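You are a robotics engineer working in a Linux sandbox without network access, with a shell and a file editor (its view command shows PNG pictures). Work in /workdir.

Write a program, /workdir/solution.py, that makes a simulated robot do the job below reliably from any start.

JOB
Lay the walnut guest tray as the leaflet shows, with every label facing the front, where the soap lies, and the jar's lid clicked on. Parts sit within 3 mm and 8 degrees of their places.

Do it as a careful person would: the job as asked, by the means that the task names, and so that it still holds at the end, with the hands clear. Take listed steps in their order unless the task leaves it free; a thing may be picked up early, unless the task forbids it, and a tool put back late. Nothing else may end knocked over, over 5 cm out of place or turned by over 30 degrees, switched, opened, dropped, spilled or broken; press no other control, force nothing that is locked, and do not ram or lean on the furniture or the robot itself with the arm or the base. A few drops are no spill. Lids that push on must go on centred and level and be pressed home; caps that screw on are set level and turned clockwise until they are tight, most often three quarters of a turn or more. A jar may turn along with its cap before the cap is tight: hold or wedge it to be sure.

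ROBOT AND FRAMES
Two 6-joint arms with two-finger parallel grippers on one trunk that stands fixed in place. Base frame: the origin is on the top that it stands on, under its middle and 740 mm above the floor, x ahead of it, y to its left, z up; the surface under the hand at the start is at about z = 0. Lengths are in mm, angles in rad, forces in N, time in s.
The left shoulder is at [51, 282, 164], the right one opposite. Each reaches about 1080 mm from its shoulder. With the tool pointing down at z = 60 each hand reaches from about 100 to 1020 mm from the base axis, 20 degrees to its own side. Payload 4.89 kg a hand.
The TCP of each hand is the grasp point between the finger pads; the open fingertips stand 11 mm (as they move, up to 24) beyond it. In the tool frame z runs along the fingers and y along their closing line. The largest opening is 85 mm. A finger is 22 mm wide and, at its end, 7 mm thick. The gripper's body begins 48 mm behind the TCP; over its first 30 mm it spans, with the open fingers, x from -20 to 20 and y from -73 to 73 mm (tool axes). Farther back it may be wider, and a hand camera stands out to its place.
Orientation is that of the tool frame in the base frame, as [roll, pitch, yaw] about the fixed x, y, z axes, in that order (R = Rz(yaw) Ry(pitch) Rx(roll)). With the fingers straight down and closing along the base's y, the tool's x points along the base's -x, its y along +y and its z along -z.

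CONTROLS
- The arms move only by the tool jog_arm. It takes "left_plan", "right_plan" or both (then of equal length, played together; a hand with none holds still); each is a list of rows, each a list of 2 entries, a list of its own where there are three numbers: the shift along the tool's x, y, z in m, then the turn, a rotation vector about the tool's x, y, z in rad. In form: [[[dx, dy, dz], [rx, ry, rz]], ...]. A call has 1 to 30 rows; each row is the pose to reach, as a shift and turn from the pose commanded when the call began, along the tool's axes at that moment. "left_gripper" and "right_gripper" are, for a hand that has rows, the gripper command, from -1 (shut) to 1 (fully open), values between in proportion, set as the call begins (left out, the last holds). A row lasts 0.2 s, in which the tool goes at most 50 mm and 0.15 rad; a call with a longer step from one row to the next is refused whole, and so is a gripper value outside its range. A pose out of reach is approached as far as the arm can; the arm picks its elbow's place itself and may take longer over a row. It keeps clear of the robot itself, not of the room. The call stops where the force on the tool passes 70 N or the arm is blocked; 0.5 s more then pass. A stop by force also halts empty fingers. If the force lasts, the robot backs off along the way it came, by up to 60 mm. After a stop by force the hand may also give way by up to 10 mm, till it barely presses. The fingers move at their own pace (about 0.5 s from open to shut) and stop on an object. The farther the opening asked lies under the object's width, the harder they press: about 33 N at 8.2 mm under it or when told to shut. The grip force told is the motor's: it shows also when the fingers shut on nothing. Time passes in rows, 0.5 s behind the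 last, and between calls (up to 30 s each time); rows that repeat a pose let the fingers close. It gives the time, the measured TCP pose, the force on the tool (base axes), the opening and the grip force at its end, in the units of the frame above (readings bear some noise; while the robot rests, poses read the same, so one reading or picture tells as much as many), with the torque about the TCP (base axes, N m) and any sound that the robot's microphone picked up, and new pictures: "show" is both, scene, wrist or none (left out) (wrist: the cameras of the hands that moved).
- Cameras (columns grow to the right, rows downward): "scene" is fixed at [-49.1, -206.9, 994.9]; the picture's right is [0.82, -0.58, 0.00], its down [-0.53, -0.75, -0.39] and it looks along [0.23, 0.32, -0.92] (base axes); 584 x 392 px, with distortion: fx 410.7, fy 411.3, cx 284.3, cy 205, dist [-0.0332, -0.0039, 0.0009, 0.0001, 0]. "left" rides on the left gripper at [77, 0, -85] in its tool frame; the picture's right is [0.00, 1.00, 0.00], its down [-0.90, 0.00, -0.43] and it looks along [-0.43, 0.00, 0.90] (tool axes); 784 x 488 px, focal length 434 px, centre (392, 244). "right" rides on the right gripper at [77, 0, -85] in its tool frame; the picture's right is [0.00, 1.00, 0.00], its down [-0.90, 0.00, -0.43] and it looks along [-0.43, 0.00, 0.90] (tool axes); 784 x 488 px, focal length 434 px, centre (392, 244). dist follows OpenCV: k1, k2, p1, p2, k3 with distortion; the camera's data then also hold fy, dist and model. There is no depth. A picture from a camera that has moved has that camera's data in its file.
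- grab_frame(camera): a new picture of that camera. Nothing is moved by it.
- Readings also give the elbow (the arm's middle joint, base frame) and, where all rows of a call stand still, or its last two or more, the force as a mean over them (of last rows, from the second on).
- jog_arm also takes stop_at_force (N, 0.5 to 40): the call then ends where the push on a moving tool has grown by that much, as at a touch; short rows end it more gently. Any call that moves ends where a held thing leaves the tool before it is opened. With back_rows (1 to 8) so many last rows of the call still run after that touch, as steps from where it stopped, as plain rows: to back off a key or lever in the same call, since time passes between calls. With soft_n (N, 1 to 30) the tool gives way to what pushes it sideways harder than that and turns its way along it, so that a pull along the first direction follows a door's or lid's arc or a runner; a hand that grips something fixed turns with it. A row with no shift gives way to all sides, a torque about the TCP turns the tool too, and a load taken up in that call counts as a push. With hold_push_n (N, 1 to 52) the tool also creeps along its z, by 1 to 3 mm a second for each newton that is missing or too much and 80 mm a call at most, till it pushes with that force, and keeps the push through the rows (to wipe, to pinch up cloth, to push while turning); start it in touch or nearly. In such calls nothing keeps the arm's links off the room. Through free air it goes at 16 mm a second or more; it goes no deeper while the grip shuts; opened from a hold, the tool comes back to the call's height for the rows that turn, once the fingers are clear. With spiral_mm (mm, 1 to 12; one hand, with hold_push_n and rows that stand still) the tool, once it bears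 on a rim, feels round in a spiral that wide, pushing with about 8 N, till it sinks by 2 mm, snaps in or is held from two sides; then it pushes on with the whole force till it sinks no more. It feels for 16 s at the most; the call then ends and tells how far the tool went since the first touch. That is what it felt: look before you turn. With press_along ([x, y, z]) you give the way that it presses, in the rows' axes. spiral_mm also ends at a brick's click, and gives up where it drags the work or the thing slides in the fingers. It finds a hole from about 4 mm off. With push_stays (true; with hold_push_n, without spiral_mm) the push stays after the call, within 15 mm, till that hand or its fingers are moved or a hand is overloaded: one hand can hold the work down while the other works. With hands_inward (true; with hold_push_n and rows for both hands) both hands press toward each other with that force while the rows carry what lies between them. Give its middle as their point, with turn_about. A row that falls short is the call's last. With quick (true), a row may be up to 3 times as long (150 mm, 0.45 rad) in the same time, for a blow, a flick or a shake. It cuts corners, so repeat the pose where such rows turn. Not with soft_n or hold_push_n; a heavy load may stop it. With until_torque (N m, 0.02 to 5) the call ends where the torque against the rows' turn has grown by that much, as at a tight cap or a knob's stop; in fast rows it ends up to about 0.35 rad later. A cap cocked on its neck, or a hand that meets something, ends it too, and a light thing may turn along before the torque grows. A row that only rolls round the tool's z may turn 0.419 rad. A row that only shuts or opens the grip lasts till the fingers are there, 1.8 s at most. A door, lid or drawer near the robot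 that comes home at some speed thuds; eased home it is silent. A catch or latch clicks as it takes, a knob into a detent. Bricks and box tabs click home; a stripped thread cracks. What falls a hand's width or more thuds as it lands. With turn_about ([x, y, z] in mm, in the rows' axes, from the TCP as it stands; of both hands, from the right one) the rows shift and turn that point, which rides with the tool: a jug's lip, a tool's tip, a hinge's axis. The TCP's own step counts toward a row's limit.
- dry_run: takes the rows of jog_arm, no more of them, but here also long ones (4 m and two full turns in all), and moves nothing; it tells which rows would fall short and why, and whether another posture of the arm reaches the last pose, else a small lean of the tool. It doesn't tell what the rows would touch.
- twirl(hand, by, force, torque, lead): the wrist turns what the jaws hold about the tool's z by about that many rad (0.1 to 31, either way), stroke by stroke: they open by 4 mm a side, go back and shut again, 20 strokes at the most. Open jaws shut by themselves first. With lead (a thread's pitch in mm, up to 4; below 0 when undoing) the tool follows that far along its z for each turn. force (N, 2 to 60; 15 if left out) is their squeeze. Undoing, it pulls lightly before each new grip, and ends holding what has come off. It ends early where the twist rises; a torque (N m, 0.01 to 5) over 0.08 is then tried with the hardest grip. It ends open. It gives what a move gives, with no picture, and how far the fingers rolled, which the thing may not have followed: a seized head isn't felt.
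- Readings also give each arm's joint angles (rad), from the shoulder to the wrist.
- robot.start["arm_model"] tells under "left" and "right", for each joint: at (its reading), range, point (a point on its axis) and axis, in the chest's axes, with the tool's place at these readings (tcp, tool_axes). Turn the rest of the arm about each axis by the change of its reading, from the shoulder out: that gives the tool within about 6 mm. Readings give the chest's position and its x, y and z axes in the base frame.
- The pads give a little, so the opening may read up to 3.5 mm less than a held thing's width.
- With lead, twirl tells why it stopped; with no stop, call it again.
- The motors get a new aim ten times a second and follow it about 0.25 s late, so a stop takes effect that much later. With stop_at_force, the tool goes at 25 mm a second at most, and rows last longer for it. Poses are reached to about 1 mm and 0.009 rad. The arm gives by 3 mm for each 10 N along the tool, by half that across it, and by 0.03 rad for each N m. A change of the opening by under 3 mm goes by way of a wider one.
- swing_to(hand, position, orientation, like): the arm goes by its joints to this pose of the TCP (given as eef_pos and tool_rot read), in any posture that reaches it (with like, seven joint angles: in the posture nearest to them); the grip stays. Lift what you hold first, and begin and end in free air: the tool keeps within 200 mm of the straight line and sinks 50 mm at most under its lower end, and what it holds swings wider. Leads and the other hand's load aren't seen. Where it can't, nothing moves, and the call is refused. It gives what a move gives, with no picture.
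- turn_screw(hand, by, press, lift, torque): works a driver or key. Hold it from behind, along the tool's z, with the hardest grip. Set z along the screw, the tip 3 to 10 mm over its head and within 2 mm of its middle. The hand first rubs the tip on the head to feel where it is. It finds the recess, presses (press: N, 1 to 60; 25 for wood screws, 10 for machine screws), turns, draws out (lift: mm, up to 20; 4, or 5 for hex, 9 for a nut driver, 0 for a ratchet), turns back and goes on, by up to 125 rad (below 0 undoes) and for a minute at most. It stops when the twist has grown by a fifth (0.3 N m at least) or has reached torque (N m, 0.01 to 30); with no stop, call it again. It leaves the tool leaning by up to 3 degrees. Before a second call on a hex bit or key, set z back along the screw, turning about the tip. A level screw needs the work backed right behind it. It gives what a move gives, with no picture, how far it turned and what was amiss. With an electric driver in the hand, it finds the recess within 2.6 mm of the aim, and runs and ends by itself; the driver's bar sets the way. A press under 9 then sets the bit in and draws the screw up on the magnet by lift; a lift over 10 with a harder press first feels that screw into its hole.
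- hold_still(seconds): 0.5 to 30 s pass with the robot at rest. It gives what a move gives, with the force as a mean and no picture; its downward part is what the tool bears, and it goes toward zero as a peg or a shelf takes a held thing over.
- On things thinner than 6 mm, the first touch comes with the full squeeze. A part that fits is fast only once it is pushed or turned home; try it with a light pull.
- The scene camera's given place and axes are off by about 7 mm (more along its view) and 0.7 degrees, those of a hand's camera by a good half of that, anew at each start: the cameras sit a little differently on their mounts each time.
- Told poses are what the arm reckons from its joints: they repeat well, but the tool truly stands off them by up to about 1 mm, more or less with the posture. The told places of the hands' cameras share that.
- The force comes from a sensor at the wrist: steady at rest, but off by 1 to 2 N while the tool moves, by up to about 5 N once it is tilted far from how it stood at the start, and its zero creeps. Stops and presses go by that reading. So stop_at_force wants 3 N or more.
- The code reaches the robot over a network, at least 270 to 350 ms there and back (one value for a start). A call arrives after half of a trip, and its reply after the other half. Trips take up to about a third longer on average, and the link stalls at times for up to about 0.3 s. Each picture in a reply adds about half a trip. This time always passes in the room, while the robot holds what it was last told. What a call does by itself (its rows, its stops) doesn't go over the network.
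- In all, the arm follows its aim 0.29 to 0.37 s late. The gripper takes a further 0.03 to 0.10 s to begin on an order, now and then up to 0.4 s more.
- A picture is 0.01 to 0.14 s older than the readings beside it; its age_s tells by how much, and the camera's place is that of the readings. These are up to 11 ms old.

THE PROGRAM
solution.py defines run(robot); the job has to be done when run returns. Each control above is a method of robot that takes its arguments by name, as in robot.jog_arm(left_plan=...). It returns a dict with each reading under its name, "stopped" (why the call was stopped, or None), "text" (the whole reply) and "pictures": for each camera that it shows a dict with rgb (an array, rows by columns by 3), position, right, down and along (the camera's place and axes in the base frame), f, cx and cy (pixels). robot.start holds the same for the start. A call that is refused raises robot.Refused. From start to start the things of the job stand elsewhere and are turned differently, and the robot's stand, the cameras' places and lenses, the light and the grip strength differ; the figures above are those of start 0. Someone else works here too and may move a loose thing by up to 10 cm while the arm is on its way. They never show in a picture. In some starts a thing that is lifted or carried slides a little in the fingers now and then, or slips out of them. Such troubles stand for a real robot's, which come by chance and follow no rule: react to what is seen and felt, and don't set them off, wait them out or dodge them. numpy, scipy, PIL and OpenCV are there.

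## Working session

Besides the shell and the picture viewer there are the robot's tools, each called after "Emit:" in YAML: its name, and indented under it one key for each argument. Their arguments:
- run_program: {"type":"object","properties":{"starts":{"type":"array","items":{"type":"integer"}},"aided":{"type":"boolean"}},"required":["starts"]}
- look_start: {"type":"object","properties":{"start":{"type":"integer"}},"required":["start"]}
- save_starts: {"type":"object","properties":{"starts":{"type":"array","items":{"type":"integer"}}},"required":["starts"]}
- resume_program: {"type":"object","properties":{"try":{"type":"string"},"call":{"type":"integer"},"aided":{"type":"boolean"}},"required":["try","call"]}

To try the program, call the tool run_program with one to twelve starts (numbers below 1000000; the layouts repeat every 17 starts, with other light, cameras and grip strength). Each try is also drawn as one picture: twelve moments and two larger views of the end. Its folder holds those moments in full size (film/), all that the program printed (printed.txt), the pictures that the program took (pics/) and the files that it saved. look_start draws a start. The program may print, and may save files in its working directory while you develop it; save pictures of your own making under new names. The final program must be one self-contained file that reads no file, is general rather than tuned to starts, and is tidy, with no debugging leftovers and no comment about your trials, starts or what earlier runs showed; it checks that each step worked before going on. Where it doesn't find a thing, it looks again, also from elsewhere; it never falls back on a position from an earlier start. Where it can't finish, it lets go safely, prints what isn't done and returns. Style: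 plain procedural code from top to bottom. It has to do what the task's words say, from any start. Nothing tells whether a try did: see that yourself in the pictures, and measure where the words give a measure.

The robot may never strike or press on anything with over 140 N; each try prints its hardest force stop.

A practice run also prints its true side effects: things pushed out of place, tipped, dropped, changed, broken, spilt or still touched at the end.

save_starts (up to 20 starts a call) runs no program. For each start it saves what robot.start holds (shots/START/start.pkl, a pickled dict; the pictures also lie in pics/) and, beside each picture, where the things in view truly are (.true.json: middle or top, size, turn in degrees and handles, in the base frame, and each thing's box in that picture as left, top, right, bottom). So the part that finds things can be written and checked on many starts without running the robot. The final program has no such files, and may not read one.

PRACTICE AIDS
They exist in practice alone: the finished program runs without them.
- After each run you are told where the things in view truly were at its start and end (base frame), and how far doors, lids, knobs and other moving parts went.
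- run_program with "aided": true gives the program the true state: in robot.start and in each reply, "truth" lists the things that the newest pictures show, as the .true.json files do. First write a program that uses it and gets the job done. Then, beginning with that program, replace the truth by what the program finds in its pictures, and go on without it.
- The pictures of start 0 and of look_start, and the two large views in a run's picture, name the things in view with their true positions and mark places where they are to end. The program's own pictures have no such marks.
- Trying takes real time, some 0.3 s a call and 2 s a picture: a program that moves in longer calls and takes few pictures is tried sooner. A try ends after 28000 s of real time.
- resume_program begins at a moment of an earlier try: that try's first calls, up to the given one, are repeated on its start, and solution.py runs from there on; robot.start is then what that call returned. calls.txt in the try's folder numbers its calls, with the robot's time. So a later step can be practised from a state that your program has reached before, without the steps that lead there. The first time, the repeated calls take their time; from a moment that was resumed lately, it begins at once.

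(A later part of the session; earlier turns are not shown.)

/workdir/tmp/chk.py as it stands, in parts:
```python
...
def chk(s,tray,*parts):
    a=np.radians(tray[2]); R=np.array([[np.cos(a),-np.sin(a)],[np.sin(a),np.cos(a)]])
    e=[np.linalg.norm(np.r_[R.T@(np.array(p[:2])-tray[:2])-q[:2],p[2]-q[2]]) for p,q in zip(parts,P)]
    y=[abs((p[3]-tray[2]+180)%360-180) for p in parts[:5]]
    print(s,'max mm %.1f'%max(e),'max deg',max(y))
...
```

View /workdir/runs/045_start602/film.png

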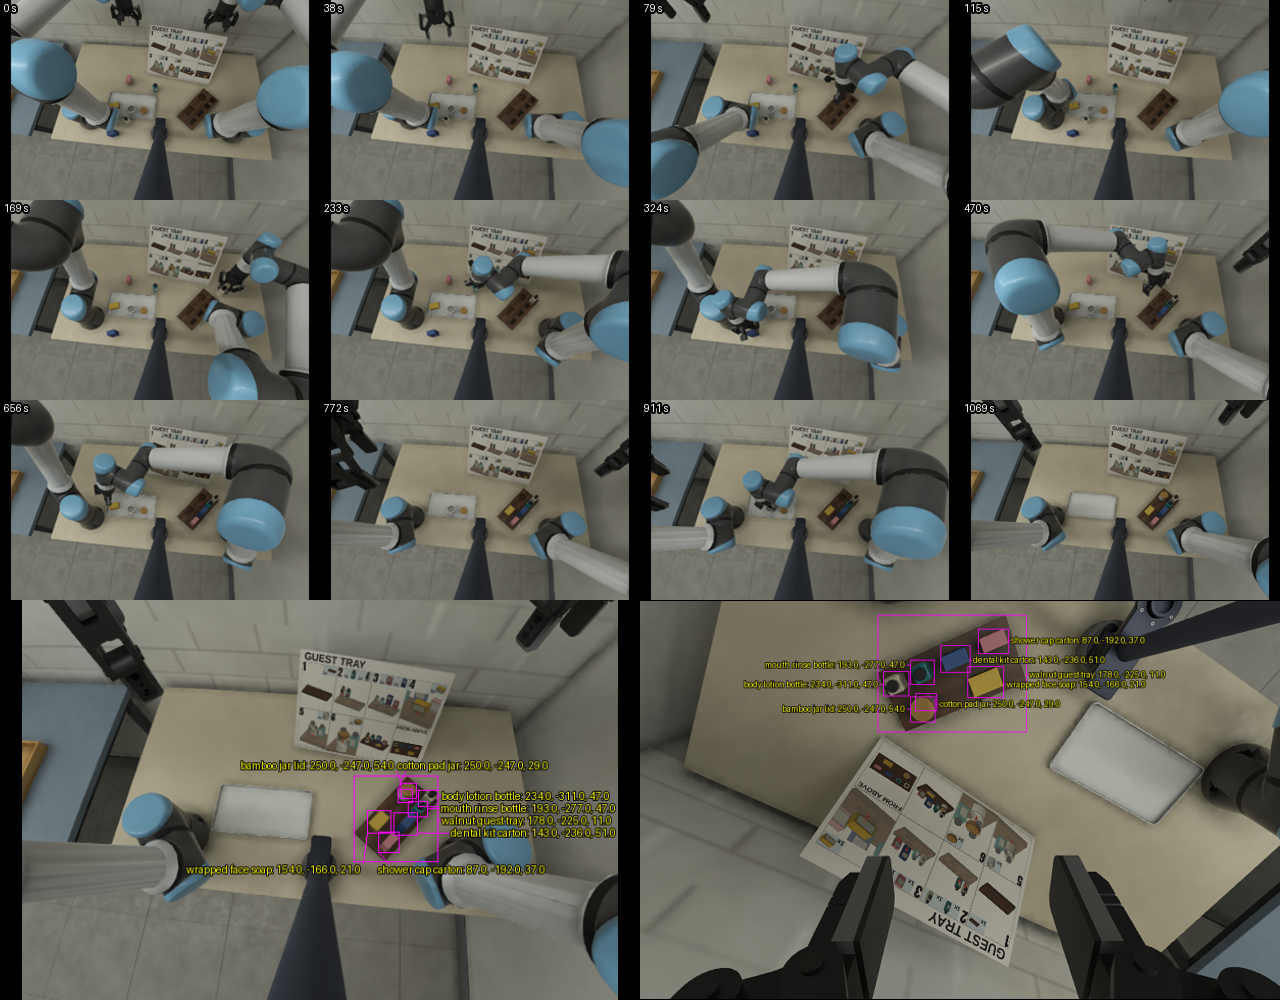

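Emit:
run_program:
  starts: [612,613,614,615,616]
  aided: false

```text
start 612: the program ran to its end; ended at 778 s after 339 calls; force stops 0; side effects: none; picture: runs/046_start612/film.png
truly, at the start (base frame, mm): walnut guest tray middle [152.0, -144.0, 11.0], turned -83.0 degrees; body lotion bottle middle [300.0, 330.0, 41.0], turned 166.0 degrees; mouth rinse bottle middle [315.0, -14.0, 41.0], turned -77.0 degrees; dental kit carton middle [-41.0, 235.0, 45.0], turned -16.0 degrees; shower cap carton middle [285.0, 152.0, 31.0], turned -109.0 degrees; wrapped face soap middle [124.0, 285.0, 19.0], turned -90.0 degrees; cotton pad jar middle [126.0, 180.0, 27.0], turned -90.0 degrees; bamboo jar lid middle [127.0, 74.0, 13.0], turned 79.0 degrees; guest tray leaflet middle [481.0, 20.0, 133.0], turned -92.0 degrees
truly, at the end (base frame, mm): walnut guest tray middle [151.0, -145.0, 11.0], turned -83.0 degrees; body lotion bottle middle [169.0, -43.0, 47.0], turned -83.0 degrees; mouth rinse bottle middle [175.0, -96.0, 47.0], turned -83.0 degrees; dental kit carton middle [184.0, -160.0, 51.0], turned -83.0 degrees; shower cap carton middle [192.0, -230.0, 37.0], turned -82.0 degrees; wrapped face soap middle [127.0, -203.0, 21.0], turned -83.0 degrees; cotton pad jar middle [114.0, -77.0, 29.0], turned -96.0 degrees; bamboo jar lid middle [114.0, -77.0, 55.0], turned 149.0 degrees
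The guest tray is laid.

start 613: the program ran to its end; ended at 823 s after 354 calls; force stops 0; side effects: none; picture: runs/046_start613/film.png
truly, at the start (base frame, mm): walnut guest tray middle [132.0, -162.0, 11.0], turned -82.0 degrees; body lotion bottle middle [33.0, 263.0, 41.0], turned 6.0 degrees; mouth rinse bottle middle [293.0, -40.0, 41.0], turned -67.0 degrees; dental kit carton middle [317.0, 41.0, 45.0], turned 129.0 degrees; shower cap carton middle [288.0, 116.0, 31.0], turned 26.0 degrees; wrapped face soap middle [124.0, 285.0, 19.0], turned -90.0 degrees; cotton pad jar middle [126.0, 180.0, 27.0], turned -90.0 degrees; bamboo jar lid middle [126.0, 90.0, 13.0], turned -90.0 degrees; guest tray leaflet middle [486.0, 30.0, 133.0], turned -92.0 degrees
truly, at the end (base frame, mm): walnut guest tray middle [134.0, -162.0, 11.0], turned -81.0 degrees; body lotion bottle middle [150.0, -59.0, 47.0], turned -81.0 degrees; mouth rinse bottle middle [158.0, -112.0, 47.0], turned -82.0 degrees; dental kit carton middle [168.0, -176.0, 51.0], turned -81.0 degrees; shower cap carton middle [179.0, -246.0, 37.0], turned -81.0 degrees; wrapped face soap middle [112.0, -220.0, 21.0], turned -81.0 degrees; cotton pad jar middle [95.0, -95.0, 29.0], turned -111.0 degrees; bamboo jar lid middle [95.0, -94.0, 55.0], turned 55.0 degrees
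The guest tray is laid.

start 614: the program ran to its end; ended at 804 s after 339 calls; force stops 0; side effects: none; picture: runs/046_start614/film.png
truly, at the start (base frame, mm): walnut guest tray middle [191.0, -200.0, 11.0], turned -93.0 degrees; body lotion bottle middle [288.0, 246.0, 41.0], turned 55.0 degrees; mouth rinse bottle middle [212.0, 77.0, 45.0], turned -12.0 degrees; dental kit carton middle [379.0, 384.0, 45.0], turned -52.0 degrees; shower cap carton middle [126.0, 7.0, 31.0], turned 164.0 degrees; wrapped face soap middle [153.0, 267.0, 19.0], turned -102.0 degrees; cotton pad jar middle [134.0, 164.0, 27.0], turned -102.0 degrees; bamboo jar lid middle [101.0, 93.0, 13.0], turned -151.0 degrees; guest tray leaflet middle [491.0, -28.0, 133.0], turned -88.0 degrees; white supply tray middle [170.0, 167.0, 7.0], turned -102.0 degrees
truly, at the end (base frame, mm): walnut guest tray middle [192.0, -200.0, 11.0], turned -93.0 degrees; body lotion bottle middle [229.0, -103.0, 47.0], turned -92.0 degrees; mouth rinse bottle middle [225.0, -157.0, 47.0], turned -93.0 degrees; dental kit carton middle [221.0, -222.0, 51.0], turned -93.0 degrees; shower cap carton middle [218.0, -291.0, 37.0], turned -93.0 degrees; wrapped face soap middle [159.0, -253.0, 21.0], turned -93.0 degrees; cotton pad jar middle [168.0, -127.0, 29.0], turned -118.0 degrees; bamboo jar lid middle [168.0, -127.0, 54.0], turned 9.0 degrees
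trying again: the soap has been moved
The guest tray is laid.

start 615: the program ran to its end; ended at 924 s after 372 calls; force stops 0; side effects: none; picture: runs/046_start615/film.png
truly, at the start (base frame, mm): walnut guest tray middle [167.0, -161.0, 11.0], turned -92.0 degrees; body lotion bottle middle [-20.0, 264.0, 41.0], turned -84.0 degrees; mouth rinse bottle middle [369.0, 212.0, 41.0], turned 126.0 degrees; shower cap carton middle [330.0, 334.0, 31.0], turned -89.0 degrees; wrapped face soap middle [141.0, 260.0, 19.0], turned -107.0 degrees; cotton pad jar middle [125.0, 176.0, 27.0], turned -90.0 degrees; bamboo jar lid middle [126.0, 86.0, 13.0], turned -90.0 degrees; guest tray leaflet middle [408.0, -105.0, 133.0], turned -107.0 degrees
truly, at the end (base frame, mm): walnut guest tray middle [167.0, -162.0, 11.0], turned -93.0 degrees; body lotion bottle middle [203.0, -66.0, 47.0], turned -93.0 degrees; mouth rinse bottle middle [201.0, -119.0, 47.0], turned -93.0 degrees; dental kit carton middle [198.0, -184.0, 51.0], turned -93.0 degrees; shower cap carton middle [195.0, -254.0, 37.0], turned -93.0 degrees; wrapped face soap middle [133.0, -216.0, 21.0], turned -93.0 degrees; cotton pad jar middle [143.0, -90.0, 29.0], turned 103.0 degrees; bamboo jar lid middle [143.0, -90.0, 54.0], turned -18.0 degrees
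The guest tray is laid.

start 616: the program ran to its end; ended at 825 s after 354 calls; force stops 0; side effects: none; picture: runs/046_start616/film.png
truly, at the start (base frame, mm): walnut guest tray middle [135.0, -176.0, 11.0], turned -79.0 degrees; body lotion bottle middle [298.0, 137.0, 41.0], turned 16.0 degrees; mouth rinse bottle middle [301.0, -141.0, 41.0], turned -173.0 degrees; dental kit carton middle [-31.0, 111.0, 45.0], turned -120.0 degrees; shower cap carton middle [282.0, 21.0, 31.0], turned 6.0 degrees; wrapped face soap middle [122.0, 199.0, 19.0], turned -53.0 degrees; cotton pad jar middle [125.0, 103.0, 27.0], turned 0.0 degrees; bamboo jar lid middle [126.0, 40.0, 13.0], turned -90.0 degrees; guest tray leaflet middle [470.0, 25.0, 133.0], turned -81.0 degrees
truly, at the end (base frame, mm): walnut guest tray middle [135.0, -175.0, 11.0], turned -78.0 degrees; body lotion bottle middle [145.0, -73.0, 47.0], turned -79.0 degrees; mouth rinse bottle middle [156.0, -124.0, 47.0], turned -79.0 degrees; dental kit carton middle [168.0, -188.0, 51.0], turned -78.0 degrees; shower cap carton middle [182.0, -256.0, 37.0], turned -78.0 degrees; wrapped face soap middle [116.0, -234.0, 21.0], turned -79.0 degrees; cotton pad jar middle [93.0, -111.0, 29.0], turned 87.0 degrees; bamboo jar lid middle [93.0, -112.0, 55.0], turned 136.0 degrees
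trying again: the dental kit slipped out of the fingers
The guest tray is laid.
```

```bash
cd /workdir && python - <<'E'
import sys; sys.path.insert(0,'tmp')
from chk import chk
chk(612,(151,-145,-83),(169,-43,47,-83),(175,-96,47,-83),(184,-160,51,-83),(192,-230,37,-82),(127,-203,21,-83),(114,-77,29),(114,-77,55))
chk(613,(134,-162,-81),(150,-59,47,-81),(158,-112,47,-82),(168,-176,51,-81),(179,-246,37,-81),(112,-220,21,-81),(95,-95,29),(95,-94,55))
chk(614,(192,-200,-93),(229,-103,47,-92),(225,-157,47,-93),(221,-222,51,-93),(218,-291,37,-93),(159,-253,21,-93),(168,-127,29),(168,-127,54))
chk(615,(167,-162,-93),(203,-66,47,-93),(201,-119,47,-93),(198,-184,51,-93),(195,-254,37,-93),(133,-216,21,-93),(143,-90,29),(143,-90,54))
chk(616,(135,-175,-78),(145,-73,47,-79),(156,-124,47,-79),(168,-188,51,-78),(182,-256,37,-78),(116,-234,21,-79),(93,-111,29),(93,-112,55))
E
md5sum solution.py runs/045_start600/solution.py runs/046_start616/solution.py; cat runs/04[56]_*/printed.txt | sort | uniq -c
```

```text
612 max mm 1.2 max deg 1
613 max mm 2.3 max deg 1
614 max mm 1.0 max deg 1
615 max mm 1.8 max deg 0
616 max mm 2.1 max deg 1
e6ea5dd40a4e019e725a636d504d1f50  solution.py
e6ea5dd40a4e019e725a636d504d1f50  runs/045_start600/solution.py
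e6ea5dd40a4e019e725a636d504d1f50  runs/046_start616/solution.py
     17 The guest tray is laid.
      3 trying again: the dental kit slipped out of the fingers
      1 trying again: the jar has been moved
      1 trying again: the jar slipped out of the fingers
      1 trying again: the lid has been moved
      1 trying again: the rinse has been moved
      1 trying again: the soap has been moved
      2 trying again: the soap slipped out of the fingers
```

Emit:
run_program:
  starts: [547]
  aided: true

```text
start 547: the program ran to its end; ended at 1381 s after 530 calls; force stops 0; side effects: none; picture: runs/047_start547/film.png
truly, at the start (base frame, mm): walnut guest tray middle [167.0, -161.0, 11.0], turned -92.0 degrees; body lotion bottle middle [-20.0, 264.0, 41.0], turned -84.0 degrees; mouth rinse bottle middle [369.0, 212.0, 41.0], turned 126.0 degrees; shower cap carton middle [330.0, 334.0, 31.0], turned -89.0 degrees; wrapped face soap middle [141.0, 260.0, 19.0], turned -107.0 degrees; cotton pad jar middle [125.0, 176.0, 27.0], turned -90.0 degrees; bamboo jar lid middle [126.0, 86.0, 13.0], turned -90.0 degrees; guest tray leaflet middle [408.0, -105.0, 133.0], turned -107.0 degrees; white supply tray middle [159.0, 187.0, 7.0], turned -90.0 degrees
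truly, at the end (base frame, mm): walnut guest tray middle [167.0, -161.0, 11.0], turned -92.0 degrees; body lotion bottle middle [202.0, -65.0, 47.0], turned -92.0 degrees; mouth rinse bottle middle [201.0, -117.0, 47.0], turned -92.0 degrees; dental kit carton middle [198.0, -182.0, 51.0], turned -92.0 degrees; shower cap carton middle [194.0, -252.0, 37.0], turned -92.0 degrees; wrapped face soap middle [134.0, -214.0, 21.0], turned -92.0 degrees; cotton pad jar middle [143.0, -89.0, 29.0], turned 88.0 degrees; bamboo jar lid middle [143.0, -89.0, 54.0], turned 124.0 degrees
trying again: there is no clear way to the lotion
trying again: the rinse slipped out of the fingers
trying again: the soap slipped out of the fingers
The guest tray is laid.
```

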